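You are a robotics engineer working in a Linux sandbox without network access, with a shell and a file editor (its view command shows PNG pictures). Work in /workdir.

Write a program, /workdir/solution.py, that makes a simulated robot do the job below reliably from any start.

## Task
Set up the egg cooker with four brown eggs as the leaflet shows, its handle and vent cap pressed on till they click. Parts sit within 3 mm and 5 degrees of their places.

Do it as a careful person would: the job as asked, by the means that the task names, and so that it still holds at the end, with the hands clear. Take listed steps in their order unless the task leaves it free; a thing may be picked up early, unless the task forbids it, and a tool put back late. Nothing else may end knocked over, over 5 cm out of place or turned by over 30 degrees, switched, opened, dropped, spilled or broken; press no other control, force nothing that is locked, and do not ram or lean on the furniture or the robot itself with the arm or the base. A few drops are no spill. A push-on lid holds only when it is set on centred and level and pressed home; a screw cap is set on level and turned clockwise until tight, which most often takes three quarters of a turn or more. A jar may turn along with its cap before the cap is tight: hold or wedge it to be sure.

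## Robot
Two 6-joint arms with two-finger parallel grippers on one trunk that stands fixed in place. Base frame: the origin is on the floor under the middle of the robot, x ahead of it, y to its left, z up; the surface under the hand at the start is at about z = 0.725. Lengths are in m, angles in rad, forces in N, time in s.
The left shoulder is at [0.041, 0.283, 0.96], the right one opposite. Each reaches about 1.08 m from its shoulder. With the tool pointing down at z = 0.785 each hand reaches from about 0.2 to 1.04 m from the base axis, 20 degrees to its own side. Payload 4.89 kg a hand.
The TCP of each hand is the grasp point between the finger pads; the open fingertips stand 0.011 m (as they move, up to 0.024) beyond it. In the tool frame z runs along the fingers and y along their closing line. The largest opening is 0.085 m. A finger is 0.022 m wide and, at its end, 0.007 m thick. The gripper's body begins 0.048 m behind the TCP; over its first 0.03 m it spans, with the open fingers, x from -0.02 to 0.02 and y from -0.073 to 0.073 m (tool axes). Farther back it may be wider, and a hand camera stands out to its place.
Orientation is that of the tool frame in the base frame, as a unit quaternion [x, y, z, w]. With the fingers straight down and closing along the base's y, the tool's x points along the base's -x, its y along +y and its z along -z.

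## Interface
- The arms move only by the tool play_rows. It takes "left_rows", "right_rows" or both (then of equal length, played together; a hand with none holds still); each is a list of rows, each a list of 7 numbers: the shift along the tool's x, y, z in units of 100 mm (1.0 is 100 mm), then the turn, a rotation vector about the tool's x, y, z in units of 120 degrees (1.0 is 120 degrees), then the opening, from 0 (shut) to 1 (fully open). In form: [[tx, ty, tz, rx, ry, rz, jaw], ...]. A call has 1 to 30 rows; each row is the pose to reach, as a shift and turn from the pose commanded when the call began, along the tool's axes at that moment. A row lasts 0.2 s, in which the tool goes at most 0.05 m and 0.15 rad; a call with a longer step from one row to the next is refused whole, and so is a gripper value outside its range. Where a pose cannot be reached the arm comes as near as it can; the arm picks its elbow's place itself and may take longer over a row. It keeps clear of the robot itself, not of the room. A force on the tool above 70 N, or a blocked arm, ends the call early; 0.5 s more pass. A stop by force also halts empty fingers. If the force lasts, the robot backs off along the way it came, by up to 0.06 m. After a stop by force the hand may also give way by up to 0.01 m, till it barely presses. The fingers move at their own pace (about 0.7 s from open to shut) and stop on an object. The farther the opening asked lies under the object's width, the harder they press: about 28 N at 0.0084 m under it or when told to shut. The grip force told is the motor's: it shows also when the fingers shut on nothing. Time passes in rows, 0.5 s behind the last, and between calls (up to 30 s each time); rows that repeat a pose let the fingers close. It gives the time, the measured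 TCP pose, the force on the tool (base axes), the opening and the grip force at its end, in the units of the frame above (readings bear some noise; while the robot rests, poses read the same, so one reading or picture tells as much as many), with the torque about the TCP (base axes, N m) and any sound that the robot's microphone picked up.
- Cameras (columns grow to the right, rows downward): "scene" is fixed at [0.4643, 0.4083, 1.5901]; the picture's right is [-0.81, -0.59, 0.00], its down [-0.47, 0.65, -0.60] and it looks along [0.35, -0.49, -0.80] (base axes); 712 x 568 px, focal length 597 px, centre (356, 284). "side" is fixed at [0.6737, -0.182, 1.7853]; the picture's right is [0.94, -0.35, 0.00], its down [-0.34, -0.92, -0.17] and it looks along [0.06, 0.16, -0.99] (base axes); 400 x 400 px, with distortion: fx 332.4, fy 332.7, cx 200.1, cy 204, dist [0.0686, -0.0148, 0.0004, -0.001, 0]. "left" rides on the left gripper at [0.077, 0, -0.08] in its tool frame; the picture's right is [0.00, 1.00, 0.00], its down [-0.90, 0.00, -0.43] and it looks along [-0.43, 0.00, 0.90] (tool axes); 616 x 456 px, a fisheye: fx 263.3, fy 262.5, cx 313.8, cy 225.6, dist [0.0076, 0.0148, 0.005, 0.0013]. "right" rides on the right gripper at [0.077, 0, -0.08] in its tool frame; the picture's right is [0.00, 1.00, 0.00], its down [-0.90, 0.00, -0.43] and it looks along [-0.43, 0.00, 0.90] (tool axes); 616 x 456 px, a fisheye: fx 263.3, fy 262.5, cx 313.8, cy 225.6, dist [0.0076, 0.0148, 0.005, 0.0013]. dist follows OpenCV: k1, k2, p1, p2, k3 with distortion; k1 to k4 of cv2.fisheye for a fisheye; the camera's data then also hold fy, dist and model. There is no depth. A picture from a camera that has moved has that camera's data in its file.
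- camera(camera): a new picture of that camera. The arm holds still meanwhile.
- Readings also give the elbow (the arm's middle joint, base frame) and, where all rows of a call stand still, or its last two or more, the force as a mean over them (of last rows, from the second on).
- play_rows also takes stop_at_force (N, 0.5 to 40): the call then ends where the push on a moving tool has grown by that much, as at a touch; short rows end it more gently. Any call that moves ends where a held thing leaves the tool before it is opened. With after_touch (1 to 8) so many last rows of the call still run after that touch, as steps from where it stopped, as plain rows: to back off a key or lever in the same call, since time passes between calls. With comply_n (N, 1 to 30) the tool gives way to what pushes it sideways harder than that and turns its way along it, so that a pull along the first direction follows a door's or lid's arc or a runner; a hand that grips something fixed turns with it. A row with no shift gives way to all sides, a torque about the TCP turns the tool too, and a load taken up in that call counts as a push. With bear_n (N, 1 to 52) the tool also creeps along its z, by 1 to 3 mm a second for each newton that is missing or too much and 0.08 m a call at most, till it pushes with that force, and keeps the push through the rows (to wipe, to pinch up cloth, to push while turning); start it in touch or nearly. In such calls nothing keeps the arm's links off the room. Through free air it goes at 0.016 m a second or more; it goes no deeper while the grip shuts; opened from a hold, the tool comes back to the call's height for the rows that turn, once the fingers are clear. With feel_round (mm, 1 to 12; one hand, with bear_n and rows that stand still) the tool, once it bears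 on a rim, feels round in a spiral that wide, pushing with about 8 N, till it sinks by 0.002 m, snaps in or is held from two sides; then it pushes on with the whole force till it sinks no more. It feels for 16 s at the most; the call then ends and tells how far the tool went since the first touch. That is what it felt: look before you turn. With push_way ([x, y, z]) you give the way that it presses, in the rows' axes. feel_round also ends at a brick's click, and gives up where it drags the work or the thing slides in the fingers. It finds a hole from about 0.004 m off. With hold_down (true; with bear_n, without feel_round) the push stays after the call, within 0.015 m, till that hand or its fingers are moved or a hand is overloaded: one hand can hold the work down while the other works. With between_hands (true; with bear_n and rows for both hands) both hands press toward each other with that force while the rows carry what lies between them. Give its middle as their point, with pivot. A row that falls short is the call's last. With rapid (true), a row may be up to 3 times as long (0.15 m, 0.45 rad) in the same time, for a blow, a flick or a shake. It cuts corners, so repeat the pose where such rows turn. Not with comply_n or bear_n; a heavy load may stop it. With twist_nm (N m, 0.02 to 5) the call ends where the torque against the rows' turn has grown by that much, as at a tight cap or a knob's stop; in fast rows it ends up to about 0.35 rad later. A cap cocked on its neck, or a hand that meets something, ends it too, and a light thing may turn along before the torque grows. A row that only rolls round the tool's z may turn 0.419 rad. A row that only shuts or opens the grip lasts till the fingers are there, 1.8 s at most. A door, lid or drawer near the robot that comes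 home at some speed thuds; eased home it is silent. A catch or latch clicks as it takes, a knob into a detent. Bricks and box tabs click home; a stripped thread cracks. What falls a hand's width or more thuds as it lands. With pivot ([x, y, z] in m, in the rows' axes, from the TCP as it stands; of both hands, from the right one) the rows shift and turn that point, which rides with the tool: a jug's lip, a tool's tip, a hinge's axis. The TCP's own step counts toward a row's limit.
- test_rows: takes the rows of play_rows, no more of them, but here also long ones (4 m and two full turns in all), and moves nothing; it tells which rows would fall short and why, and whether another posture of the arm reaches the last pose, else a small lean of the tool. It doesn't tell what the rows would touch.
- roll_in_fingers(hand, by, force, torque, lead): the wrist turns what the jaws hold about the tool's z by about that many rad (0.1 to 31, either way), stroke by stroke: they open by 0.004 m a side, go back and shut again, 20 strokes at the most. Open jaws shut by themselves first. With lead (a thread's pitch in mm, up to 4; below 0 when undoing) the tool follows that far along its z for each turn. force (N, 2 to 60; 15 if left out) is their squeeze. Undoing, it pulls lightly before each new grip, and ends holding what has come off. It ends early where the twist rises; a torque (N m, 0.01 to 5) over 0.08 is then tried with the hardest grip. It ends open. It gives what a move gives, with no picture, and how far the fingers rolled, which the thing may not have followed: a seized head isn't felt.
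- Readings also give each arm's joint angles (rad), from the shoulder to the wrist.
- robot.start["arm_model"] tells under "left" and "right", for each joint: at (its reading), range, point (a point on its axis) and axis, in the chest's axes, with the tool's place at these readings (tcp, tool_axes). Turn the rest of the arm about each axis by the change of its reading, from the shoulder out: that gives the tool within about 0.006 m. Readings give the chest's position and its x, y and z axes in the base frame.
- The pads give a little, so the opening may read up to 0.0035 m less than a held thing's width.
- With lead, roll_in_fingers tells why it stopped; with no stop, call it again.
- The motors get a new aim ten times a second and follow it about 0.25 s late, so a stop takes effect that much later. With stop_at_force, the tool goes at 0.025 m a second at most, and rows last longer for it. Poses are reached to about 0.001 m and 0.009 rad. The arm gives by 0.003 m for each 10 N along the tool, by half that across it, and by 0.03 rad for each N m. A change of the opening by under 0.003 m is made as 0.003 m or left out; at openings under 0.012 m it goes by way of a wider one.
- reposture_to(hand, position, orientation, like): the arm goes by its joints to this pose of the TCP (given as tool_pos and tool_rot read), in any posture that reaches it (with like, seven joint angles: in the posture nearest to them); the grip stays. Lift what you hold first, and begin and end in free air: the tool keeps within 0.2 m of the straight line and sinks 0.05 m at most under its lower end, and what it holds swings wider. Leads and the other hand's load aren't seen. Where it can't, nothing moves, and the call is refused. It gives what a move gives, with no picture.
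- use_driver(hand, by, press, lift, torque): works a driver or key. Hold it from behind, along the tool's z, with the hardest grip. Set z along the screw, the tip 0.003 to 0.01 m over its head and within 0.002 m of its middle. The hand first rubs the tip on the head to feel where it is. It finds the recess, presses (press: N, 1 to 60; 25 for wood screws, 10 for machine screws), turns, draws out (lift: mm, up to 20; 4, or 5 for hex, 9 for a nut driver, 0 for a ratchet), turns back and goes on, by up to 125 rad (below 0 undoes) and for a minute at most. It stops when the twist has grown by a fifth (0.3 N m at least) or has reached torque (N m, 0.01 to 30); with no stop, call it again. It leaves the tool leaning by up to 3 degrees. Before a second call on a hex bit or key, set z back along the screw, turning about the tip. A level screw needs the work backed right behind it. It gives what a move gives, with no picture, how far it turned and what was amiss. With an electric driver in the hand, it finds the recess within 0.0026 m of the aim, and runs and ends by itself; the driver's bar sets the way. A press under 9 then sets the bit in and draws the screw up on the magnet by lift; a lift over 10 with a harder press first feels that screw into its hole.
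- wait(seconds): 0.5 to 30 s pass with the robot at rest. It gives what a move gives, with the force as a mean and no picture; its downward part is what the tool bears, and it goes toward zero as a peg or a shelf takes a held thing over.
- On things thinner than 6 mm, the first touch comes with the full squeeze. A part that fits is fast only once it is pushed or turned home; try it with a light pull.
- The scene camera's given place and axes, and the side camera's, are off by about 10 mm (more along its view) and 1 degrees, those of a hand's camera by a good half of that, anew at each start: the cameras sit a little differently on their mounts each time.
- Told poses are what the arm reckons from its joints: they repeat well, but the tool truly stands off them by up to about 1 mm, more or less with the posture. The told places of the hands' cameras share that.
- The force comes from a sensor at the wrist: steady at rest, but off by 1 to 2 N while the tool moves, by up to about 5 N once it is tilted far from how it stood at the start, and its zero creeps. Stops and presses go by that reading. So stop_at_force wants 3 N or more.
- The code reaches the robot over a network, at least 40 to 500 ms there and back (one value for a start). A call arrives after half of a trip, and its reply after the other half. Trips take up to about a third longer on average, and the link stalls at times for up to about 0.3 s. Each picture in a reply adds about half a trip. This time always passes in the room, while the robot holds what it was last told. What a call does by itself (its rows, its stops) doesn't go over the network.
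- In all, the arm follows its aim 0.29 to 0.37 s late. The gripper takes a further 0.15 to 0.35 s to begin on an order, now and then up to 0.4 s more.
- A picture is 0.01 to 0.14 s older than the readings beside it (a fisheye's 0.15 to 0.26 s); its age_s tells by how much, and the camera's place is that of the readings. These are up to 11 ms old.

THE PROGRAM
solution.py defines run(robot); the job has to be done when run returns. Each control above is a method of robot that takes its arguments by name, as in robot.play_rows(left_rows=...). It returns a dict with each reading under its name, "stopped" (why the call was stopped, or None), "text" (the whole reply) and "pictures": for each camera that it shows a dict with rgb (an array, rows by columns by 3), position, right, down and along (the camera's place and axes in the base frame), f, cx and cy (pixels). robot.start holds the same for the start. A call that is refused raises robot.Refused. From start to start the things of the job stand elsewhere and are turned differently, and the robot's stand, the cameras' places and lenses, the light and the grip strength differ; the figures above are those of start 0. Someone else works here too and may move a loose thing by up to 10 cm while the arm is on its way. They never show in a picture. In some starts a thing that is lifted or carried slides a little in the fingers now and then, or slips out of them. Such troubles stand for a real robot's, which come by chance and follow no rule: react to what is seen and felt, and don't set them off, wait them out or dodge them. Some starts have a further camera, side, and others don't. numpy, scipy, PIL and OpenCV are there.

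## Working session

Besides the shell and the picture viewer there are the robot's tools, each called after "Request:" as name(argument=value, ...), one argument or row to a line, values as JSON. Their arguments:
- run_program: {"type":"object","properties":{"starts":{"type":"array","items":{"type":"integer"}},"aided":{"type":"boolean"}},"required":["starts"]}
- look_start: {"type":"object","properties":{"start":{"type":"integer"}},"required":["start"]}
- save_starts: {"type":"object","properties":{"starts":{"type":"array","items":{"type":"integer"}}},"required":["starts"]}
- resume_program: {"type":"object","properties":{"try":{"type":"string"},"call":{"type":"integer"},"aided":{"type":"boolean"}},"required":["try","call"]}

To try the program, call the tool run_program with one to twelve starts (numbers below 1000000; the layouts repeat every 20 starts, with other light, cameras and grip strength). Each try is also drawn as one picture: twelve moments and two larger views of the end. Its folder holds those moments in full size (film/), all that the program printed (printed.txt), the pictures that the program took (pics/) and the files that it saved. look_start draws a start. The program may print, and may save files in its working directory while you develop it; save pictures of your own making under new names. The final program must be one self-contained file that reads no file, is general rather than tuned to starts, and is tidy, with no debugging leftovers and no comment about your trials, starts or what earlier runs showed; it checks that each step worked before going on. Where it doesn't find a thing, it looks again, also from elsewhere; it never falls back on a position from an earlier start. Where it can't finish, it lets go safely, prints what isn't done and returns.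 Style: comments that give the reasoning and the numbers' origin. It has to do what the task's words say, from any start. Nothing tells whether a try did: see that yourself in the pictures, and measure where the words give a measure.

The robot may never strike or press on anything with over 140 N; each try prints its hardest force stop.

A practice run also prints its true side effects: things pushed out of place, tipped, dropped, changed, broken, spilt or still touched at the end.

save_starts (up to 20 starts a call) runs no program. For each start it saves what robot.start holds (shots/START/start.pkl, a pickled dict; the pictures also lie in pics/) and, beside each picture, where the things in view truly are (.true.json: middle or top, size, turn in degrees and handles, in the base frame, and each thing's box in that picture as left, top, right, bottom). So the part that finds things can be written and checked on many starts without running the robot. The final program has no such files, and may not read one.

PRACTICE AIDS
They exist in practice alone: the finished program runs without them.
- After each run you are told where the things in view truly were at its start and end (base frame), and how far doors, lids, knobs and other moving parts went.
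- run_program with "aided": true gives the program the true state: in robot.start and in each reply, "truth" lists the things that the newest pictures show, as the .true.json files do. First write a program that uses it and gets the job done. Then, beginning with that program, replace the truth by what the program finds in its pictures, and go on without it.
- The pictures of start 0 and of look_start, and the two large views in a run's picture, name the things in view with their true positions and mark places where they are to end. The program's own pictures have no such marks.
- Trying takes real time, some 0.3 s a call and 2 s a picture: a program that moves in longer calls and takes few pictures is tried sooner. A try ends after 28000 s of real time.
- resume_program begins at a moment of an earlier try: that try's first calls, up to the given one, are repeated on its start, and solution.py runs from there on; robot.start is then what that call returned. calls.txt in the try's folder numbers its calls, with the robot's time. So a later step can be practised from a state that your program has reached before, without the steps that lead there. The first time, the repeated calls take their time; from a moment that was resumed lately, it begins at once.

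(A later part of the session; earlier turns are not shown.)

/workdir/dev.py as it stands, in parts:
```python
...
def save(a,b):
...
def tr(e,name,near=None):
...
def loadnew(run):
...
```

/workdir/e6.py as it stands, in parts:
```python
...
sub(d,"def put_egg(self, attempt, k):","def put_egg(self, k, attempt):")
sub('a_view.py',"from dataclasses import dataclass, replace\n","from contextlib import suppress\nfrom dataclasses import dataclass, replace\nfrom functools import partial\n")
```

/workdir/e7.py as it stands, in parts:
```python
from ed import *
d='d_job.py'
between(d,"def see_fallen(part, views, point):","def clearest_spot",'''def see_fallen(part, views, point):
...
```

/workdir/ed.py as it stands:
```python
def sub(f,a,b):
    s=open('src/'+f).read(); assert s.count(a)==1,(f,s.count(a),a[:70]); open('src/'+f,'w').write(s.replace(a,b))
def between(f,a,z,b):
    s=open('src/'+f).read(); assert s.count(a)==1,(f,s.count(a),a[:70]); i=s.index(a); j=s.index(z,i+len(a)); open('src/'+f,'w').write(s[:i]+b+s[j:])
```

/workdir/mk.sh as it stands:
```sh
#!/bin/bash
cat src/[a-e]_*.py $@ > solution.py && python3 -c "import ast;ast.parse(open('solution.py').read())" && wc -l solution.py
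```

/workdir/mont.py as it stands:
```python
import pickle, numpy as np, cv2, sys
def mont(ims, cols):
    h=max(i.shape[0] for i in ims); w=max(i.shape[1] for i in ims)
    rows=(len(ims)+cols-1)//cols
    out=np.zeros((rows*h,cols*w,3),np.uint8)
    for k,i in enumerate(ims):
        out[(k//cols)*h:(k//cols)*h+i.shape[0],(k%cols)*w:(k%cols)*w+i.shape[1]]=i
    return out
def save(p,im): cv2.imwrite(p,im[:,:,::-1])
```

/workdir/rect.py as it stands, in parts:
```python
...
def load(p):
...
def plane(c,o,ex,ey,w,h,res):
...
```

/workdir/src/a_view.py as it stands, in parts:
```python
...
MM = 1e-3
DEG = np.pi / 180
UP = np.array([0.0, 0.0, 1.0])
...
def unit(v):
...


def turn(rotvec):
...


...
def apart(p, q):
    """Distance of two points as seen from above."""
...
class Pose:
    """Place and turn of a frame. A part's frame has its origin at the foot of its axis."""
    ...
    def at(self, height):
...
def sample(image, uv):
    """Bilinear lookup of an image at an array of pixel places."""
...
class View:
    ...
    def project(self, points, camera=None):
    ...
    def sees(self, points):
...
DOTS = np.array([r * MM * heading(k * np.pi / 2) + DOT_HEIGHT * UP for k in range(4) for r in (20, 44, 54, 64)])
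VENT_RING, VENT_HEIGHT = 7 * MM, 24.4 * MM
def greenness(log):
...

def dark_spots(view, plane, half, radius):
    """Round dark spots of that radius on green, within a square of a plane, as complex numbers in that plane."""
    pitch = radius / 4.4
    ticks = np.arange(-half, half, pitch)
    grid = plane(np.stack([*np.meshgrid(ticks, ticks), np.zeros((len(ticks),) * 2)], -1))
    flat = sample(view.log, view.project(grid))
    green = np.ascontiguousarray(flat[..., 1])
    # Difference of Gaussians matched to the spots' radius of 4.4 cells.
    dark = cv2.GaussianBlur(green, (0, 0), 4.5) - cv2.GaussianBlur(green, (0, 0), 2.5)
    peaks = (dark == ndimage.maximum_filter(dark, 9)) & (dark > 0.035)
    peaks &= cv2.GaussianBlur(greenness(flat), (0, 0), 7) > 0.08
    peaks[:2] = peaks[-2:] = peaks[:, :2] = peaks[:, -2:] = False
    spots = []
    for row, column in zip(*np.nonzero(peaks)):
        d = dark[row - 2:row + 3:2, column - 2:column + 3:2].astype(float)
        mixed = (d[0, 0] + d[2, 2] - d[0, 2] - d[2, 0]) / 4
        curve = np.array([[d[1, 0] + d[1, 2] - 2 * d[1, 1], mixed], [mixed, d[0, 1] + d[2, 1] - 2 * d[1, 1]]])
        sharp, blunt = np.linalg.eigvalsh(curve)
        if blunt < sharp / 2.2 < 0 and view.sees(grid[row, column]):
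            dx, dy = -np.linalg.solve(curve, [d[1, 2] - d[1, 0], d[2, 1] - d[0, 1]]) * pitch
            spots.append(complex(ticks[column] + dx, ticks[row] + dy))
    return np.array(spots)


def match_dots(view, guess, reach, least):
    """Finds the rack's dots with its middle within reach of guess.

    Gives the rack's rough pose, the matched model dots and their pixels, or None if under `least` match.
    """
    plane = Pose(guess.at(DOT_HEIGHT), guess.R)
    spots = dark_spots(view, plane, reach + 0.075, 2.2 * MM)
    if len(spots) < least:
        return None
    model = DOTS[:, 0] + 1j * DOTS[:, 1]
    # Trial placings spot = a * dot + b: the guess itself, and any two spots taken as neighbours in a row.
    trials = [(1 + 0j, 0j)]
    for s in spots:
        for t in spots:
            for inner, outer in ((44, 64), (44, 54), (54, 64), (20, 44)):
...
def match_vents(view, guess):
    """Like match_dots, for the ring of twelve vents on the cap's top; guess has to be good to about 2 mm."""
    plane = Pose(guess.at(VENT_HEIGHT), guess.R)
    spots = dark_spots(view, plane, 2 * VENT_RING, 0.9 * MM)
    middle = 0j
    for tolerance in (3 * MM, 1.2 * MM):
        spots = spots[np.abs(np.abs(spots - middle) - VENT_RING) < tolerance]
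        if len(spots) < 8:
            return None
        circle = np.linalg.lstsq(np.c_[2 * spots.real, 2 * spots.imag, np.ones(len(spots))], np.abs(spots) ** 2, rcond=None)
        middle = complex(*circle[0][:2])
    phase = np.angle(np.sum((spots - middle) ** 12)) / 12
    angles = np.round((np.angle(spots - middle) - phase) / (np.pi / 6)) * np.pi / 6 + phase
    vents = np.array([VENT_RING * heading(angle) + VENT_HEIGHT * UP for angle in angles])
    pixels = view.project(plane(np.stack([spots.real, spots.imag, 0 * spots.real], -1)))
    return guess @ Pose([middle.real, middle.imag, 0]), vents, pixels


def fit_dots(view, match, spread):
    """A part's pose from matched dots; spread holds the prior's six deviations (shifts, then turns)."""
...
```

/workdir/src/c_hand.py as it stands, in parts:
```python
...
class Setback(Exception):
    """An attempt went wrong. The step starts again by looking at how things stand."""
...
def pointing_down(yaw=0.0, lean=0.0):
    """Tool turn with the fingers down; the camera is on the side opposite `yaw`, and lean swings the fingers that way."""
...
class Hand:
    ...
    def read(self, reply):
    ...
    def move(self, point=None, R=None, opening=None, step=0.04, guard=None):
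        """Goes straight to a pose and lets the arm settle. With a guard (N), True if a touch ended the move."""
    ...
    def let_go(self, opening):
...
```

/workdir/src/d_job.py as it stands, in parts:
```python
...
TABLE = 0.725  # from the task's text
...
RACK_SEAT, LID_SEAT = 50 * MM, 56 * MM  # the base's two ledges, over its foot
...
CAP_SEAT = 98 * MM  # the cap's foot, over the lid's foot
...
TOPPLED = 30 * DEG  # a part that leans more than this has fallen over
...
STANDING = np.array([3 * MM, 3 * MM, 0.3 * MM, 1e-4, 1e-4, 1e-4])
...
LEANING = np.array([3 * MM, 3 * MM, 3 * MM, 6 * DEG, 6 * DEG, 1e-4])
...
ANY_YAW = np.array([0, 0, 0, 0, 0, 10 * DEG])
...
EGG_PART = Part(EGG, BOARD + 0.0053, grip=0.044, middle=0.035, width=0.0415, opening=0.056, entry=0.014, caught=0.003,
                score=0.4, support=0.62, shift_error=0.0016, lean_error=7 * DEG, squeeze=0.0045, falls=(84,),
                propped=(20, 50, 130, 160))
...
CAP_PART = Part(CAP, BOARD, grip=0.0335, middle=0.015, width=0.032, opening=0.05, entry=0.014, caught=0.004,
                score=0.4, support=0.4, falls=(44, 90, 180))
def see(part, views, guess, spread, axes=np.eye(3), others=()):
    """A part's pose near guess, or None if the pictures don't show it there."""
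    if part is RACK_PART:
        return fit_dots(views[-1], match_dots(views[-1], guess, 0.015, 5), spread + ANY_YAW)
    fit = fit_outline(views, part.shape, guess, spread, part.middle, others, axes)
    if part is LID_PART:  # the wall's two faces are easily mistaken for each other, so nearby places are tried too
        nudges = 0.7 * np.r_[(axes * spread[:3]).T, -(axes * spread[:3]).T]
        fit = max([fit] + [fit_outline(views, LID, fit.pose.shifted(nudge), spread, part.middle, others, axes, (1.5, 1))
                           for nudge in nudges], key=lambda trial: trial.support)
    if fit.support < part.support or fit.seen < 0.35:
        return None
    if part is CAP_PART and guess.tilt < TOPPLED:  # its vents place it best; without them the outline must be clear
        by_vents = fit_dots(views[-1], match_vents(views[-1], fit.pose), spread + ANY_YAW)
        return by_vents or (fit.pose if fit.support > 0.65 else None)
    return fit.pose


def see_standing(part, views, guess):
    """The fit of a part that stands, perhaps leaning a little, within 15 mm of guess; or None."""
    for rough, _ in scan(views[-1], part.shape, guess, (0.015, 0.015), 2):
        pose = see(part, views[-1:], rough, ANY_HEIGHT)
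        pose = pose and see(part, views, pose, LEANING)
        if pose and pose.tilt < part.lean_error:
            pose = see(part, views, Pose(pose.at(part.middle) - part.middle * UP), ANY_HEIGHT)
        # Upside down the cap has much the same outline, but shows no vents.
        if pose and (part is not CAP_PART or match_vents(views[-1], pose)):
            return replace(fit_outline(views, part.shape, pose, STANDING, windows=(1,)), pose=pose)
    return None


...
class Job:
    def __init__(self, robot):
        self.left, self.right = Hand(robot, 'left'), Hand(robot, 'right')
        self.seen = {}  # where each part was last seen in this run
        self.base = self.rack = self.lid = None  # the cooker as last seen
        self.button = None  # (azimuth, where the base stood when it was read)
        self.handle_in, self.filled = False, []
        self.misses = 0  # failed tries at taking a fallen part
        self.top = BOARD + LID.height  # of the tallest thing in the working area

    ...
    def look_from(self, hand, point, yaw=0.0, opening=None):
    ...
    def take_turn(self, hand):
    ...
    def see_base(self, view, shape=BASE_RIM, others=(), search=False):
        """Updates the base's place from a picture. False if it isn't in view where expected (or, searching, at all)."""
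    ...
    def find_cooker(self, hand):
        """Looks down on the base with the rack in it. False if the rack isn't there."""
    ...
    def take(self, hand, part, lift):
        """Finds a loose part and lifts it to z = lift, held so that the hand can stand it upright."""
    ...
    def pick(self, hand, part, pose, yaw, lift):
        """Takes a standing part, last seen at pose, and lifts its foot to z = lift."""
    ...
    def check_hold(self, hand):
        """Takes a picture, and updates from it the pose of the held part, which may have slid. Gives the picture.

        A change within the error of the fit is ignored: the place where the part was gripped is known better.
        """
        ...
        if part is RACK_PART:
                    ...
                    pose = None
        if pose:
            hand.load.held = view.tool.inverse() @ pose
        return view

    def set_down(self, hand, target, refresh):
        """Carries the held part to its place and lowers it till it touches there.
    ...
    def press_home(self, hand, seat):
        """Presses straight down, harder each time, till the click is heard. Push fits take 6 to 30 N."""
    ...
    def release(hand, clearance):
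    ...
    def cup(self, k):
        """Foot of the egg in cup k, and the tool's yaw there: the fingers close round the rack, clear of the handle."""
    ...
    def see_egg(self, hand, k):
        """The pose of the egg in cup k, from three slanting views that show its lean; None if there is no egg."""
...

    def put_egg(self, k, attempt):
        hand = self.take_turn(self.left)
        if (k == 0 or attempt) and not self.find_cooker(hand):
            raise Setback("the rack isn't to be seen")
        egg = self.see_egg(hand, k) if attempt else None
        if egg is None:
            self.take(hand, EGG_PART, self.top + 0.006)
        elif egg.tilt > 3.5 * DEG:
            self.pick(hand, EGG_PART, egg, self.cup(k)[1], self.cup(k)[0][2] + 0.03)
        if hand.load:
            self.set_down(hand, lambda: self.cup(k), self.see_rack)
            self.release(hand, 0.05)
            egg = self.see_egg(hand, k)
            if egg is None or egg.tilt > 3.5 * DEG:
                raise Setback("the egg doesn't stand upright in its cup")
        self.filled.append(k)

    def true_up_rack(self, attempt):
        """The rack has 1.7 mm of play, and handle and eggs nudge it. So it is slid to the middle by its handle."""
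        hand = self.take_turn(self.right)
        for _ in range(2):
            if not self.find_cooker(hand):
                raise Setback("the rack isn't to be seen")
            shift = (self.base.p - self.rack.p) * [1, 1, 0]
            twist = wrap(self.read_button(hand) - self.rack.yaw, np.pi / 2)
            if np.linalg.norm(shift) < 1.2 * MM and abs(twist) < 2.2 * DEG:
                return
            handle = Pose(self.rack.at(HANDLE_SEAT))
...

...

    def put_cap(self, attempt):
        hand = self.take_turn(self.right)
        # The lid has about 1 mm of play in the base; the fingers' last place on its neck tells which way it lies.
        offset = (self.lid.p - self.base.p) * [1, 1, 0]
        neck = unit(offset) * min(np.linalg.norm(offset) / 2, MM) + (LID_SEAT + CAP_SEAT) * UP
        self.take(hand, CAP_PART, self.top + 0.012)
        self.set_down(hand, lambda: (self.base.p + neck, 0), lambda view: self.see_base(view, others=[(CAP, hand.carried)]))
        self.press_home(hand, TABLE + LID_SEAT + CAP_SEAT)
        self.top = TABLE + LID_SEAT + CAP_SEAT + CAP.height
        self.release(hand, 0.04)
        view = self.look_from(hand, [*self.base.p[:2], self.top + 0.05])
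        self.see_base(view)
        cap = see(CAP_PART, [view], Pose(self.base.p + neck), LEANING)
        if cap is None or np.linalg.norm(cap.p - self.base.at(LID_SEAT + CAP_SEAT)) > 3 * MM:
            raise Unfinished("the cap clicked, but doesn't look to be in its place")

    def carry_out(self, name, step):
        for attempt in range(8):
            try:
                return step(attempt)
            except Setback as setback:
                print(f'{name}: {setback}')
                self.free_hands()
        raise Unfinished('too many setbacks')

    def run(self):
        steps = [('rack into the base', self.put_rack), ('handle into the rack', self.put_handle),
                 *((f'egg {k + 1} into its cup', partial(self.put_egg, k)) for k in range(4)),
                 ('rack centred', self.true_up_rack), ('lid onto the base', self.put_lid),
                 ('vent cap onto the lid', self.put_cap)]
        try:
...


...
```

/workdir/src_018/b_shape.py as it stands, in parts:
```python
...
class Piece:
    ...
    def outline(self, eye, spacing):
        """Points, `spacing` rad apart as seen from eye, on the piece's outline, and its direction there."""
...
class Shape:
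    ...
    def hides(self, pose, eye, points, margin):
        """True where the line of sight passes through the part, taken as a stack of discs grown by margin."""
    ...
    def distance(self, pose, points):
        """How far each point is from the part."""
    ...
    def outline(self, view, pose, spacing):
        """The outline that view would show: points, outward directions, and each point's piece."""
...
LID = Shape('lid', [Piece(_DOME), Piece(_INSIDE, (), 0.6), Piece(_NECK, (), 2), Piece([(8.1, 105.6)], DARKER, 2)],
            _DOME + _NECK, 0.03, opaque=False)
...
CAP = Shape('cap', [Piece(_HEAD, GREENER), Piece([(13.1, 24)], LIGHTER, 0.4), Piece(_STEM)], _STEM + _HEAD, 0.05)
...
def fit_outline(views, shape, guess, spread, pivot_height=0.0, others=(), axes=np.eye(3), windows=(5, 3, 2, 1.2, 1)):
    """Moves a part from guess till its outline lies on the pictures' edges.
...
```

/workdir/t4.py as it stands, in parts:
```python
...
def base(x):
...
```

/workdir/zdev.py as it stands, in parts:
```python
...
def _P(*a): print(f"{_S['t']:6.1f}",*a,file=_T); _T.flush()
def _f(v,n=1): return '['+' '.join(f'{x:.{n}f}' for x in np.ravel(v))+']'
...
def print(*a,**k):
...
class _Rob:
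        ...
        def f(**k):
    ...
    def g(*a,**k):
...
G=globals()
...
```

```bash
cd /workdir && for n in 65 61; do echo "== $n"; sed -n '/STEP put_cap/,$p' runs/020_start$n/trace.txt | grep -E 'FALLEN .*sup|CLOSE_IN|GRIPPED|PRINT|SLIP|bear_n|HOLD' | grep -v 'fallen over' | sed -E 's/ +/ /g; s/\{.*\}//; s/ tyaw.*//; s/ \[[^]]*\] tilt/ tilt/' | cut -c1-125 | awk '/HOLD/{if(h++>1)next} !/HOLD/{h=0} {print}'; done
```

```text
== 65
 425.6 CLOSE_IN cap yaw 0 lean 0 clear 46
 432.8 GRIPPED cap lean 0
 437.4 play r 14 [652.3 -340.8 902.2] e [0.3 0.5 -30.3] F [0.4 0.4 -0.5] gap 0.0 SLIP ['heard: thud']
 437.4 PRINT vent cap onto the lid: the cap slipped out of the fingers
 451.7 CLOSE_IN cap yaw 0 lean 0 clear 45
 459.2 GRIPPED cap lean -0
 466.1 play r 12 [687.9 -258.1 932.1] e [-95.3 -216.9 0.1] F [-0.7 0.2 0.4] gap 0.0 SLIP ['heard: thud']
 466.1 PRINT vent cap onto the lid: the cap slipped out of the fingers
 482.2 FALLEN cap [94, 95, 96] sup 0.73 close 0.55 tilt 88.7 to 169.1| err[-0.4 -0.2 -0.5] ttilt 90
 503.9 CLOSE_IN cap yaw 169 lean 45 clear 29
 524.8 GRIPPED cap lean 44
 535.9 HOLD cap tilt 136.2 to -178.9 | err[1.0 -0.3 -0.5] ttilt 1
 538.7 HOLD cap tilt 133.5 to -179.2 | err[7.1 -0.6 -3.6] ttilt 1
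 657.2 PRINT vent cap onto the lid: the cap doesn't go into its place
 701.0 FALLEN cap [133, 134, 135] sup 0.75 close 0.56 tilt 90.2 to 167.8| err[-0.2 -0.1 -0.6] ttilt 90
 722.9 CLOSE_IN cap yaw 168 lean 45 clear 29
 744.5 GRIPPED cap lean 45
 755.6 HOLD cap tilt 134.6 to 179.1 | err[7.0 -0.1 -3.0] ttilt 1
 759.9 HOLD cap tilt 134.6 to 179.1 | err[10.5 -0.2 -4.0] ttilt 1
 780.8 play r 5 [762.4 -40.1 910.0] e [-0.3 0.0 -0.3] F [-0.7 0.3 13.4] gap 31.2  
 783.9 play r 5 [762.3 -39.8 910.0] e [-0.1 0.3 -0.1] F [-1.3 0.4 22.7] gap 31.2  
 786.9 play r 5 [762.0 -39.7 909.9] e [-0.4 0.1 -0.2] F [-1.3 0.0 30.3] gap 31.2  
 790.0 play r 5 [762.0 -39.8 909.7] e [-0.2 -0.1 -0.4] F [-1.3 -0.2 34.6] gap 31.2  
 791.2 HOLD cap tilt 134.6 to 179.1 | err[11.5 -1.6 -3.9] ttilt 1
 791.2 PRINT vent cap onto the lid: the cap didn't click
 836.7 FALLEN cap [151, 152, 153] sup 0.74 close 0.52 tilt 89.9 to 169.5| err[-0.3 -0.6 -0.5] ttilt 90
 859.2 CLOSE_IN cap yaw 169 lean 45 clear 29
 881.5 GRIPPED cap lean 45
 892.6 HOLD cap tilt 135.0 to -178.0 | err[-0.6 0.3 0.6] ttilt 1
 895.9 HOLD cap tilt 135.0 to -178.0 | err[7.8 -0.6 -4.5] ttilt 1
 903.8 play r 5 [764.1 -40.6 910.8] e [-0.3 0.1 -0.3] F [-1.0 1.6 13.8] gap 31.2  
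 906.9 play r 5 [763.9 -40.6 910.6] e [-0.2 -0.0 -0.3] F [-2.6 1.2 22.4] gap 31.2  
 910.0 play r 5 [763.7 -40.5 910.7] e [-0.3 0.1 -0.0] F [-3.5 0.8 29.1] gap 31.2  
 913.1 play r 5 [763.7 -40.4 910.4] e [-0.3 0.1 -0.4] F [-2.7 -1.7 34.9] gap 31.2  
 914.3 HOLD cap tilt 133.0 to -178.4 | err[8.4 -0.3 -4.2] ttilt 1
 914.3 PRINT No click was heard, but the cap is down on its seat.
 921.9 PRINT Stopped: the cap clicked, but doesn't look to be in its place. Not done: vent cap onto the lid
== 61
 444.5 FALLEN cap [86, 87, 88] sup 0.80 close 0.63 tilt 175.4 to -30.2| err[-0.4 0.4 7.3] ttilt 0
 466.5 CLOSE_IN cap yaw 0 lean 45 clear 36
 483.6 GRIPPED cap lean 131
 486.9 play r 16 [675.9 -326.2 916.3] e [0.0 -0.6 -22.8] F [0.2 -2.7 2.0] gap 0.0 SLIP ['heard: thud']
 486.9 PRINT vent cap onto the lid: the cap slipped out of the fingers
 504.7 FALLEN cap [96, 97, 98] sup 0.83 close 0.66 tilt 176.5 to 9.5| err[-0.1 0.4 7.3] ttilt 0
 524.0 CLOSE_IN cap yaw 0 lean 45 clear 36
 541.1 GRIPPED cap lean 132
 588.3 FALLEN cap [107, 108, 109] sup 0.76 close 0.57 tilt 89.8 to -119.4| err[-0.3 0.3 -0.1] ttilt 90
 609.5 CLOSE_IN cap yaw -119 lean 45 clear 30
 630.5 GRIPPED cap lean 45
 641.0 HOLD cap tilt 135.1 to -179.6 | err[0.5 -0.7 0.4] ttilt 0
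 643.8 HOLD cap tilt 135.1 to -179.6 | err[6.0 -0.3 -2.9] ttilt 0
 763.0 PRINT vent cap onto the lid: the cap doesn't go into its place
 810.9 FALLEN cap [147, 148, 149] sup 0.74 close 0.56 tilt 90.2 to -119.8| err[0.6 0.4 -0.2] ttilt 90
 832.8 CLOSE_IN cap yaw -120 lean 45 clear 30
 853.7 GRIPPED cap lean 45
 864.3 HOLD cap tilt 135.0 to 179.4 | err[-2.4 -0.6 -2.7] ttilt 0
 868.7 HOLD cap tilt 135.0 to 179.4 | err[-10.3 -0.3 0.4] ttilt 0
 971.2 PRINT vent cap onto the lid: the cap doesn't go into its place
1019.5 FALLEN cap [187, 188, 189] sup 0.75 close 0.59 tilt 89.8 to -119.7| err[-0.1 -0.0 0.4] ttilt 90
1041.8 CLOSE_IN cap yaw -120 lean 45 clear 30
1062.5 GRIPPED cap lean 45
1072.9 HOLD cap tilt 139.7 to 179.7 | err[-1.5 -0.8 -0.4] ttilt 0
1075.6 HOLD cap tilt 139.7 to 179.7 | err[-2.7 -0.4 -0.5] ttilt 4
1110.6 play r 5 [774.4 -37.5 903.7] e [-0.5 0.5 -2.3] F [-3.7 2.4 13.2] gap 31.2  ['heard: snap']
1120.1 PRINT The egg cooker is set up.
```

```bash
cd /workdir && sed -n '/STEP put_cap/,$p' runs/020_start61/trace.txt | grep -vE 'play' | sed -E 's/ +/ /g; s/ tyaw.*//' | cut -c1-140 | head -16; sed -n '/630.5 *GRIPPED/,/ 650/p' runs/020_start61/trace.txt | grep -vE 'play' | sed -E 's/ +/ /g; s/ tyaw.*//' | cut -c1-140 | head -24; grep -l "No click" runs/*/trace.txt
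```

```text
 428.2 STEP put_cap (0,) call 251
 430.2 look #85 call 253 right [799.7 -220.8 954.8] yaw -0
 430.2 scan cap 85 [666 -327]0.66 [730 -1]0.30 [648 -183]0.27 [630 -355]0.27 [858 -9]0.26
 439.2 look #86 call 256 right [666.2 -326.4 816.2] yaw -46
 441.8 look #87 call 258 right [666.2 -326.9 816.5] yaw 0
 441.8 scan cap 87 [668 -325]0.64
 441.8 fit cap [87] sup 0.86 seen 0.83 [667.2 -325.7 732.8] lean[-0.0 -0.0] yaw 0.0 | err[0.2 0.3 -0.2] ttilt 0
 441.8 dots 87 None None 
 441.8 fit cap [86, 87] sup 0.87 seen 0.83 [667.0 -325.8 733.4] lean[-0.2 0.2] yaw 0.0 | err[0.0 0.2 0.4] ttilt 0
 441.8 dots 87 None None 
 441.8 fit cap [86, 87] sup 0.87 seen 0.83 [667.0 -325.7 733.5] lean[-0.0 0.0] yaw 0.0 | err[-0.0 0.3 0.5] ttilt 0
 441.8 dots 87 None None 
 444.5 look #88 call 260 right [666.0 -327.2 816.5] yaw 46
 444.5 FALLEN cap [86, 87, 88] sup 0.80 close 0.63 [665.8 -325.1 764.3] tilt 175.4 to -30.2| err[-0.4 0.4 7.3] ttilt 0
 444.5 PRINT The cap has fallen over.
 459.4 look #89 call 263 right [783.5 -36.9 921.4] yaw -0
 630.5 GRIPPED cap lean 45
 641.0 look #116 call 347 right [773.4 -37.2 948.9] yaw -0
 641.0 fit cap [116] sup 0.66 seen 0.78 [783.2 -37.6 925.5] lean[-0.8 0.1] yaw 119.0 | err[-0.0 -0.5 0.5] ttilt 0
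 641.0 dots 116 None None 
 641.0 fit cap [116] sup 0.65 seen 0.78 [783.5 -37.7 925.3] lean[-0.1 -0.1] yaw 119.1 | err[0.5 -0.7 0.3] ttilt 0
 641.0 dots 116 None None 
 641.0 HOLD cap [9.5 -0.4 23.8] tilt 135.1 to -179.6 | err[0.5 -0.7 0.4] ttilt 0
 641.0 fit base [116] sup 0.60 seen 0.67 [783.5 -36.9 725.0] lean[0.0 0.0] yaw 0.0 | err[0.5 0.1 0.0] ttilt 0
 643.8 look #117 call 349 right [773.5 -36.6 917.0] yaw -0
 643.8 fit cap [117] sup 0.61 seen 0.77 [783.7 -37.1 892.8] lean[-4.8 0.1] yaw 118.9 | err[-0.3 -0.1 -0.2] ttilt 0
 643.8 dots 117 None None 
 643.8 fit cap [117] sup 0.35 seen 0.68 [780.4 -37.0 897.8] lean[0.2 -0.1] yaw 119.1 | err[-2.5 -0.1 4.8] ttilt 0
 643.8 fit cap [117] sup 0.79 seen 0.78 [788.5 -37.3 890.2] lean[0.9 0.0] yaw 119.0 | err[5.7 -0.3 -2.8] ttilt 0
 643.8 dots 117 None None 
 643.8 fit cap [117] sup 0.68 seen 0.78 [789.0 -37.3 890.1] lean[-0.1 -0.0] yaw 119.1 | err[6.0 -0.3 -2.9] ttilt 0
 643.8 dots 117 None None 
 643.8 HOLD cap [8.1 -0.6 30.0] tilt 135.1 to -179.6 | err[6.0 -0.3 -2.9] ttilt 0
 643.8 fit base [117] sup 0.58 seen 0.71 [783.8 -36.7 725.1] lean[0.0 0.0] yaw -0.0 | err[0.8 0.3 0.1] ttilt 0
 647.8 look #118 call 352 right [768.1 -36.7 911.0] yaw 0
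 647.8 fit cap [118] sup 0.75 seen 0.77 [784.5 -37.5 884.1] lean[0.8 0.0] yaw 119.0 | err[6.7 -0.5 -2.9] ttilt 0
 647.8 dots 118 None None 
 647.8 fit cap [118] sup 0.76 seen 0.78 [786.3 -37.6 884.1] lean[-0.1 -0.0] yaw 119.1 | err[8.2 -0.6 -2.9] ttilt 0
 647.8 dots 118 None None 
 647.8 HOLD cap [6.1 -0.8 31.9] tilt 135.1 to -179.6 | err[8.3 -0.5 -2.9] ttilt 0
runs/020_start65/trace.txt
```

```bash
cd /workdir && cat t16.py | head -20; cat > t35.py <<'EOF'
exec(open('dev.py').read())
def crop(v,p,half=45,k=4,draw=()):
    uv=v.project(np.array(p)); u,w=int(uv[0]),int(uv[1]); im=np.pad(v.picture['rgb'],((half,half),(half,half),(0,0)))[w:w+2*half,u:u+2*half]
    im=cv2.resize(im,None,fx=k,fy=k,interpolation=cv2.INTER_CUBIC)
    for sh,po,col in draw:
        P=sh.outline(v,po,4)[0]; P=P[~sh.hides(po,v.camera.p,P,-0.6*MM)]
        for q in v.project(P): cv2.circle(im,(int((q[0]-u+half+.5)*k),int((q[1]-w+half+.5)*k)),1,col,-1)
    return im
if __name__=='__main__':
    V=loadnew('runs/020_start61'); ims=[]
    for i in (86,87,88): ims.append(crop(V[i],[.667,-.326,.748]))
    for i,z in ((116,.925),(117,.893),(118,.887)):
        v=V[i]; t=tr(v.e,'steam vent cap'); c=np.array(t['centre']); ims.append(crop(v,c,60,3,[(CAP,Pose(c-0.012*UP),(255,0,0))]))
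    save('v/a.png',mont(ims,3))
EOF
python3 t35.py
```

```text
from shapes import *
def crop(v,shape,pose,h=None,S=520,dots=True):
    pts,out,idx=shape.outline(v,pose,6); uv=v.project(pts)
    c=(uv.min(0)+uv.max(0))/2; h=h or (uv.max(0)-uv.min(0)).max()/2+14; sc=S/2/h
    M=np.array([[sc,0,S/2-sc*c[0]],[0,sc,S/2-sc*c[1]]]); im=cv2.warpAffine(v.picture['rgb'],M,(S,S),flags=cv2.INTER_CUBIC).astype(float)
    lo,hi=np.percentile(im,[8,99]); im=np.clip((im-lo)/(hi-lo)*255,0,255).astype(np.uint8)
    if dots:
        for p in uv: cv2.circle(im,tuple(np.round((M@[*p,1])*8).astype(int)),7,(255,0,0),-1,cv2.LINE_AA,3)
    return im
if __name__=='__main__':
    V=loadnew('runs/011_start6'); ims=[]
    for i in (81,83,84,87,89):
        v=V[i]; t=tr(v.e,'dome lid'); g=Pose(np.array(t['centre'])-0.053*UP+[0.0003,0.0005,0]); ims.append(crop(v,LID,g))
    ims.append(crop(v,NECK,g))
    save('v/a.png',mont(ims,3))
```

View /workdir/v/a.png

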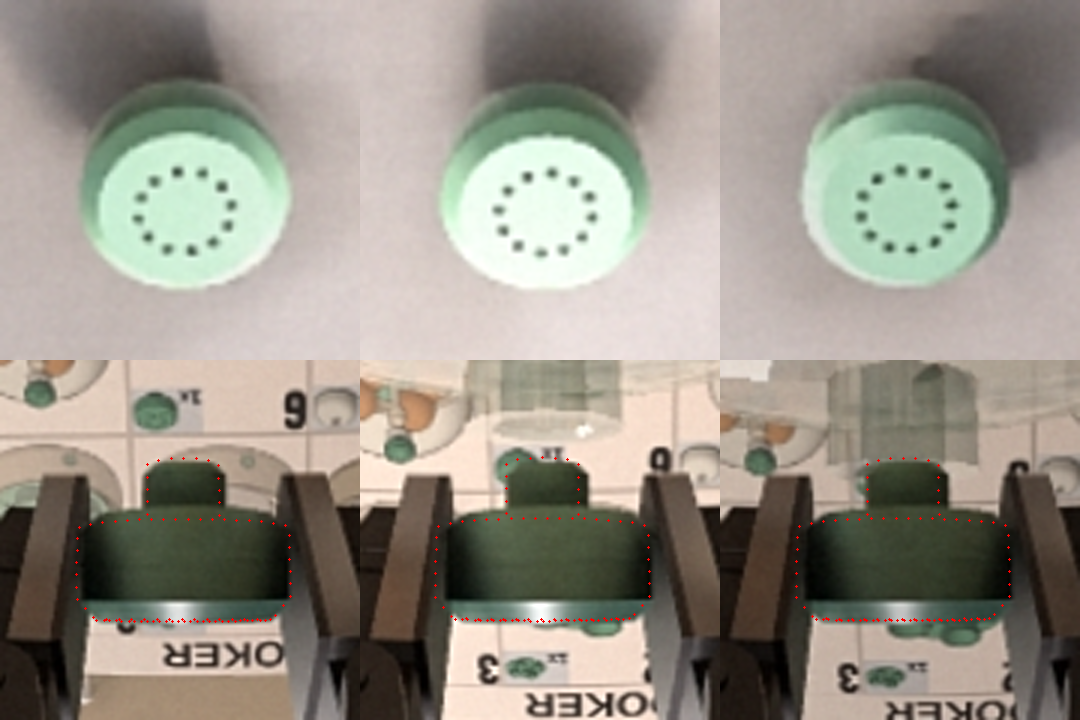

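```bash
cd /workdir && cat > e8.py <<'EOF'
from ed import *
a='a_view.py'
sub(a,'''def dark_spots(view, plane, half, radius):
    """Round dark spots of that radius on green, within a square of a plane, as complex numbers in that plane."""
''','''def dark_spots(view, plane, half, radius, on_green):
    """Round dark spots of that radius within a square of a plane, as complex numbers in that plane."""
''')
sub(a,"""    peaks &= cv2.GaussianBlur(greenness(flat), (0, 0), 7) > 0.08
""","""    if on_green:
        peaks &= cv2.GaussianBlur(greenness(flat), (0, 0), 7) > 0.08
""")
sub(a,"dark_spots(view, plane, reach + 0.075, 2.2 * MM)","dark_spots(view, plane, reach + 0.075, 2.2 * MM, on_green=True)")
sub(a,"dark_spots(view, plane, 2 * VENT_RING, 0.9 * MM)","dark_spots(view, plane, 2 * VENT_RING, 0.9 * MM, on_green=False)  # in bright light the top comes out white")
EOF
python3 e8.py; cat > t36.py <<'EOF'
exec(open('dev.py').read())
from multiprocessing import Pool
def one(run):
    V=loadnew(run); out=[]
    for i,e in enumerate(V.L):
        if e['tag']!='put_cap' or not e['truth']: continue
        t=tr(e,'steam vent cap')
        if not t or t['tilt']>3: continue
        c=np.array(t['centre']); cam=(Pose(e['p'],e['R'])@Pose(*e['mount'])).p
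        if np.linalg.norm(cam-c)>0.2 or unit(cam-c)[2]<0.3 or np.hypot(*(e['p']-c)[:2])>0.03: continue
        v=V[i]; g=Pose(c-0.012*UP); m=match_vents(v,g); f=fit_outline([v],CAP,g,STANDING,0.015)
        out.append((i,m and len(m[1]),round(np.linalg.norm(cam-c)*1e3),round(f.support,2)))
    return run,out
with Pool(8) as p:
    N=0
    for run,out in p.map(one,sorted(glob.glob('runs/01[468]*')+glob.glob('runs/020*'))):
        N+=len(out); bad=[o for o in out if not o[1] or o[1]<11 or o[3]<0.55]
        if bad: print(run,len(out),bad)
    print(N)
EOF
nproc; python3 t36.py
```

```text
2
runs/014_start28 17 [(160, 12, 129, np.float64(0.51))]
321
```

```bash
cd /workdir && cat > t37.py <<'EOF'
exec(open('dev.py').read())
R=[]
for run in sorted(glob.glob('runs/01[1468]*')+glob.glob('runs/020*')):
    try: V=loadnew(run)
    except AssertionError: continue
    out=[]
    for i,e in enumerate(V.L):
        if e['tag'] not in('put_rack','put_handle') or not e['truth']: continue
        t=tr(e,'egg rack')
        if not t or t['tilt']>3 or e['gap']<0.08: continue
        c=np.array(t['centre'])
        if np.hypot(*(e['p']-c)[:2])>0.03 or e['p'][2]-c[2]>0.11: continue
        v=V[i]; g=Pose(c-0.012*UP,turn(UP*np.radians(t['yaw']+90)))
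        P=g(DOTS); P=P[v.sees(P)]; G=cv2.GaussianBlur(greenness(v.log),(0,0),5); B=cv2.GaussianBlur(v.picture['rgb'][...,1],(0,0),5)
        uv=v.project(P); out.append((np.percentile(sample(G[...,None],uv),25),np.percentile(sample(B[...,None].astype(np.float32),uv),75)))
    if out: R.append((round(float(min(o[0] for o in out)),2),int(max(o[1] for o in out)),run[5:]))
print(sorted(R)[:10]); print(sorted(R,key=lambda r:-r[1])[:5]); print(np.median([r[0] for r in R]),len(R))
EOF
python3 t37.py
```

```text
[(0.1, 189, '014_start26'), (0.1, 194, '014_start30'), (0.12, 140, '020_start57'), (0.12, 152, '020_start62'), (0.12, 188, '016_start40'), (0.12, 218, '016_start33'), (0.13, 138, '018_start1'), (0.13, 140, '011_start1'), (0.13, 215, '018_start2'), (0.14, 187, '020_start61')]
[(0.12, 218, '016_start33'), (0.13, 215, '018_start2'), (0.14, 197, '016_start42'), (0.1, 194, '014_start30'), (0.16, 192, '014_start31')]
0.16 45
```

```bash
cd /workdir && cat > t38.py <<'EOF'
exec(open('dev.py').read())
import inspect as _i
src=open('src/a_view.py').read(); a=src.index('def dark_spots'); b=src.index('def match_dots'); S=src[a:b]
res={}
views=[]
for run in ['014_start26','014_start30','020_start57','020_start62','016_start40','016_start33','020_start63','020_start64','016_start36','020_start59']:
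    V=loadnew('runs/'+run)
    for i,e in enumerate(V.L):
        if e['tag'] not in('put_rack','put_handle','put_egg','true_up_rack') or not e['truth'] or i<5 or i%2: continue
        t=tr(e,'egg rack')
        if not t or t['tilt']>1 or abs(t['centre'][2]-0.787)>0.002: continue
        c=np.array(t['centre'])
        if np.hypot(*(e['p']-c)[:2])>0.09: continue
        views.append((V[i],Pose(c-0.012*UP,turn(UP*np.radians(t['yaw']+90)))))
for th in ('0.08','0.04','0.0'):
    exec(S.replace('> 0.08','> '+th)); n=[];E=[];t0=time.time()
    for v,g in views:
        m=match_dots(v,g,0.015,5); f=fit_dots(v,m,(LEANING if m and len(m[1])>=10 else STANDING)+ANY_YAW)
        n.append(len(m[1]) if m and f else 0)
        if f: E.append(apart(f.p,g.p)*1e3)
    n=np.array(n); print(th,len(n),'none',(n==0).sum(),'mean',n.mean().round(2),'err',np.percentile(E,[50,90,99,100]),round(time.time()-t0,1))
EOF
python3 t38.py
```

```text
0.08 192 none 22 mean 10.6 err [ 0.72  2.18  9.45 10.76] 12.6
0.04 192 none 21 mean 10.97 err [ 0.72  2.16  9.45 10.76] 12.3
0.0 192 none 21 mean 11.15 err [ 0.72  2.16  9.45 10.76] 13.0
```

```bash
cd /workdir && cat > e9.py <<'EOF'
from ed import *
d='d_job.py'
sub('a_view.py',"(0, 0), 7) > 0.08\n","(0, 0), 7) > 0.03  # the rack reads 0.1 to 0.25, wood about -0.15\n")
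between(d,"    if part is CAP_PART and guess.tilt < TOPPLED:","def see_standing",'''    # The cap's outline looks much the same upside down, and from the side it doesn't tell the distance. Its vents do.
    if part is CAP_PART and guess.tilt < TOPPLED:
        return fit_dots(views[-1], match_vents(views[-1], fit.pose), spread + ANY_YAW)
    return fit.pose


''')
sub(d,"""        # Upside down the cap has much the same outline, but shows no vents.
        if pose and (part is not CAP_PART or match_vents(views[-1], pose)):
""","""        if pose:
""")
between(d,"    def put_cap(self, attempt):","    def carry_out",'''    def put_cap(self, attempt):
        hand = self.take_turn(self.right)
        # The lid has about 1 mm of play in the base; the fingers' last place on its neck tells which way it lies.
        offset = (self.lid.p - self.base.p) * [1, 1, 0]
        neck = unit(offset) * min(np.linalg.norm(offset) / 2, MM) + (LID_SEAT + CAP_SEAT) * UP
        carry = TABLE + LID_SEAT + LID.height + 0.012

        def look():
            view = self.look_from(hand, [*self.base.p[:2], carry + 0.055], 0, hand.FULL_OPENING)
            self.see_base(view)
            return view

        on_neck = attempt and see_standing(CAP_PART, [look()], Pose(self.base.p + neck + 4 * MM * UP))
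        if on_neck:
            self.pick(hand, CAP_PART, on_neck.pose, 0, carry)
        else:
            self.take(hand, CAP_PART, carry)
        self.set_down(hand, lambda: (self.base.p + neck, 0),
                      lambda view: self.see_base(view, others=[(CAP, hand.carried)]))
        self.press_home(hand, TABLE + LID_SEAT + CAP_SEAT)
        self.top = TABLE + LID_SEAT + CAP_SEAT + CAP.height
        self.release(hand, 0.04)
        cap = see(CAP_PART, [look()], Pose(self.base.p + neck), LEANING)
        if cap is None or np.linalg.norm(cap.p - self.base.at(LID_SEAT + CAP_SEAT)) > 3 * MM:
            raise (Unfinished if hand.clicked else Setback)("the cap doesn't look to be in its place")

''')
EOF
python3 e9.py && ./mk.sh zdev.py && python3 eggerr.py 020 && for n in 56 58 59; do echo "== $n"; grep -E 'FALLEN|PRINT|SLIP|EGG|CLOSE_IN egg' runs/020_start$n/trace.txt | sed -E 's/ +/ /g; s/\{.*\}//; s/ tyaw.*//' | cut -c1-125; done
```

```text
1583 solution.py
020_start51 [(0.2, 0), (0.6, 1), (1.2, 1), (1.6, 1)]
020_start56 [(1.1, 0), (0.7, 0), (0.8, 0), (4.6, 6), (4.4, 6), (0.7, 1)]
020_start57 [(1.1, 0), (0.1, 0), (1.1, 1), (0.9, 0)]
020_start58 [(2.3, 1), (0.5, 0), (1.1, 1), (0.3, 0)]
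020_start59 [(0.5, 0), (1.1, 0), (0.5, 0), (2.1, 0)]
020_start60 [(0.7, 0), (0.5, 0), (0.7, 0), (0.6, 0)]
020_start61 [(1.8, 1), (0.9, 1), (1.3, 0), (2.1, 1)]
020_start62 [(0.6, 1), (0.2, 0), (1.6, 0), (1.0, 0)]
020_start63 [(1.2, 1), (0.2, 0), (0.3, 0), (0.8, 0)]
020_start64 [(2.1, 0), (1.6, 0), (2.1, 0), (2.6, 0)]
020_start65 [(0.3, 0), (1.2, 0), (1.1, 0), (0.8, 0)]
020_start66 [(0.4, 0), (1.1, 0), (0.4, 0), (0.6, 1)]
== 56
 135.4 CLOSE_IN egg yaw 0 lean 0 clear 64
 144.1 play l 6 [741.2 271.5 803.3] e [-0.2 0.2 0.0] F [0.6 1.2 0.8] gap 36.9 SLIP 
 144.1 PRINT egg 1 into its cup: the egg slipped out of the fingers
 159.3 EGG 0 None 
 172.0 CLOSE_IN egg yaw 0 lean 0 clear 63
 207.6 EGG 0 tilt 1.1 | err[-0.1 0.0 0.5] ttilt 0
 220.3 CLOSE_IN egg yaw 0 lean 0 clear 63
 254.2 EGG 1 tilt 0.7 | err[0.3 0.0 0.3] ttilt 0
 266.6 CLOSE_IN egg yaw 0 lean 0 clear 63
 300.7 EGG 2 tilt 0.8 | err[-0.2 -0.4 0.6] ttilt 0
 313.1 CLOSE_IN egg yaw 0 lean 0 clear 63
 346.9 EGG 3 tilt 4.6 | err[0.2 -0.2 0.5] ttilt 6
 346.9 PRINT egg 4 into its cup: the egg doesn't stand upright in its cup
 359.5 EGG 3 tilt 4.4 | err[0.3 -0.4 0.3] ttilt 6
 359.5 CLOSE_IN egg yaw -48 lean 4 clear 13
 390.3 EGG 3 tilt 0.7 | err[0.5 0.6 0.3] ttilt 1
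 484.1 PRINT The egg cooker is set up.
== 58
 169.8 CLOSE_IN egg yaw 0 lean 0 clear 63
 179.8 play l 10 [742.8 158.6 857.9] e [0.0 0.1 -49.1] F [-0.2 -0.2 0.6] gap 37.6 SLIP 
 179.8 PRINT egg 1 into its cup: the egg slipped out of the fingers
 194.8 EGG 0 None 
 209.0 FALLEN egg [43, 44, 45] sup 0.98 close 0.84 [744.3 163.3 740.2] lean[-3.4 -12.6] yaw 6.4| err[-0.4 0.0 0.1] ttilt 13
 209.0 CLOSE_IN egg yaw 0 lean 13 clear 52
 263.9 EGG 0 tilt 2.3 | err[-0.2 0.5 0.2] ttilt 1
 276.8 CLOSE_IN egg yaw 0 lean 0 clear 63
 311.2 EGG 1 tilt 0.5 | err[-0.1 0.1 0.6] ttilt 0
 323.5 CLOSE_IN egg yaw 0 lean 0 clear 63
 359.4 EGG 2 tilt 1.1 | err[-0.7 0.2 0.1] ttilt 1
 372.1 CLOSE_IN egg yaw 0 lean 0 clear 63
 407.6 EGG 3 tilt 0.3 | err[-0.3 0.2 0.7] ttilt 0
 518.7 PRINT The egg cooker is set up.
== 59
 43.4 PRINT rack into the base: the hand touched something on its way down
 208.5 CLOSE_IN egg yaw 0 lean 0 clear 63
 248.5 EGG 0 tilt 0.5 | err[0.4 -0.4 0.2] ttilt 0
 262.7 CLOSE_IN egg yaw 0 lean 0 clear 63
 302.2 EGG 1 tilt 1.1 | err[0.3 -0.4 0.4] ttilt 0
 315.9 CLOSE_IN egg yaw 0 lean 0 clear 63
 355.3 EGG 2 tilt 0.5 | err[0.0 -0.2 0.5] ttilt 0
 369.3 CLOSE_IN egg yaw 0 lean 0 clear 63
 409.6 EGG 3 tilt 2.1 | err[0.5 -0.5 0.3] ttilt 0
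 510.8 PRINT The egg cooker is set up.
```

```bash
cd /workdir && cat > e10.py <<'EOF'
from ed import *
d='d_job.py'
between(d,"    def put_egg(self, k, attempt):","    def true_up_rack",'''    def put_egg(self, k, attempt):
        hand = self.take_turn(self.left)
        self.filled.discard(k)
        if attempt:  # whatever went wrong may have disturbed the other eggs
            self.doubted |= self.filled
        if (k == 0 or attempt) and not self.find_cooker(hand):
            raise Setback("the rack isn't to be seen")
        limit = (3 if attempt < 6 else 4.5) * DEG  # the lean is read to about 1.5 degrees
        egg = self.see_egg(hand, k) if attempt or k in self.doubted else None
        if egg is None:
            self.take(hand, EGG_PART, self.top + 0.006)
        elif egg.tilt > limit:
            self.pick(hand, EGG_PART, egg, self.cup(k)[1], self.cup(k)[0][2] + 0.03)
        if hand.load:
            self.set_down(hand, lambda: self.cup(k), self.see_rack)
            self.release(hand, 0.05)
            egg = self.see_egg(hand, k)
            if egg is None or egg.tilt > limit:
                raise Setback("the egg doesn't stand upright in its cup")
        self.filled.add(k)
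        self.doubted.discard(k)

    def check_eggs(self, attempt):
        for k in sorted(self.doubted | ({0, 1, 2, 3} - self.filled)):
            self.put_egg(k, attempt or k not in self.filled)

''')
sub(d,"        self.handle_in, self.filled = False, []\n","        self.handle_in = False\n        self.filled, self.doubted = set(), set()  # the cups with an egg in, and those of them that need another look\n")
sub(d,"""                 ('rack centred', self.true_up_rack), ('lid onto the base', self.put_lid),
                 ('vent cap onto the lid', self.put_cap)]""","""                 ('eggs checked', self.check_eggs), ('rack centred', self.true_up_rack),
                 ('lid onto the base', self.put_lid), ('vent cap onto the lid', self.put_cap)]""")
sub(d,"""        for k in sorted(self.doubted | ({0, 1, 2, 3} - self.filled)):
            self.put_egg(k, attempt or k not in self.filled)
""","""        while self.doubted:
            self.put_egg(min(self.doubted), 0)
""")
EOF
python3 e10.py; cat > zdrop.py <<'EOF'

# ======== experiment: let a part fall on purpose, to try the ways back
_sd=Job.set_down; _done=set()
def _sd2(j,h,target,refresh):
    n=h.load.part.name
    g=np.random.default_rng(int(abs(j.left.robot.start['left_tool_pos'][0]*1e4+j.left.robot.start['right_tool_pos'][1]*1e5))+len(n)+7*ord(n[0]))
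    if n in _DROP and n not in _done and (n!='egg' or len(j.filled)>=int(g.integers(0,4))):
        _done.add(n); p=h.aim.p; way=(j.base.p-p)*[1,1,0]; L=np.linalg.norm(way)
        if n in ('rack','lid'):
            q=p+way*g.uniform(0.15,0.6); h.move(q,step=0.03)
        else:
            q=p+unit(way)*g.uniform(0.25,1)*(L-0.13)+[g.uniform(-0.01,0.03),0,0]
            if n=='egg': q[2]-=0.03
            h.move(q,pointing_down(g.uniform(-1.5,1.5),g.uniform(-0.5,0.5)),step=0.03)
        _P('DROP',n,_f(q*1e3,0))
        h.let_go(h.load.part.opening); h.move(R=pointing_down())
        raise Setback('dropped on purpose')
    return _sd(j,h,target,refresh)
Job.set_down=_sd2
_DROP=('rack','lid','cap')
EOF
./mk.sh zdev.py zdrop.py
```

```text
1613 solution.py
```

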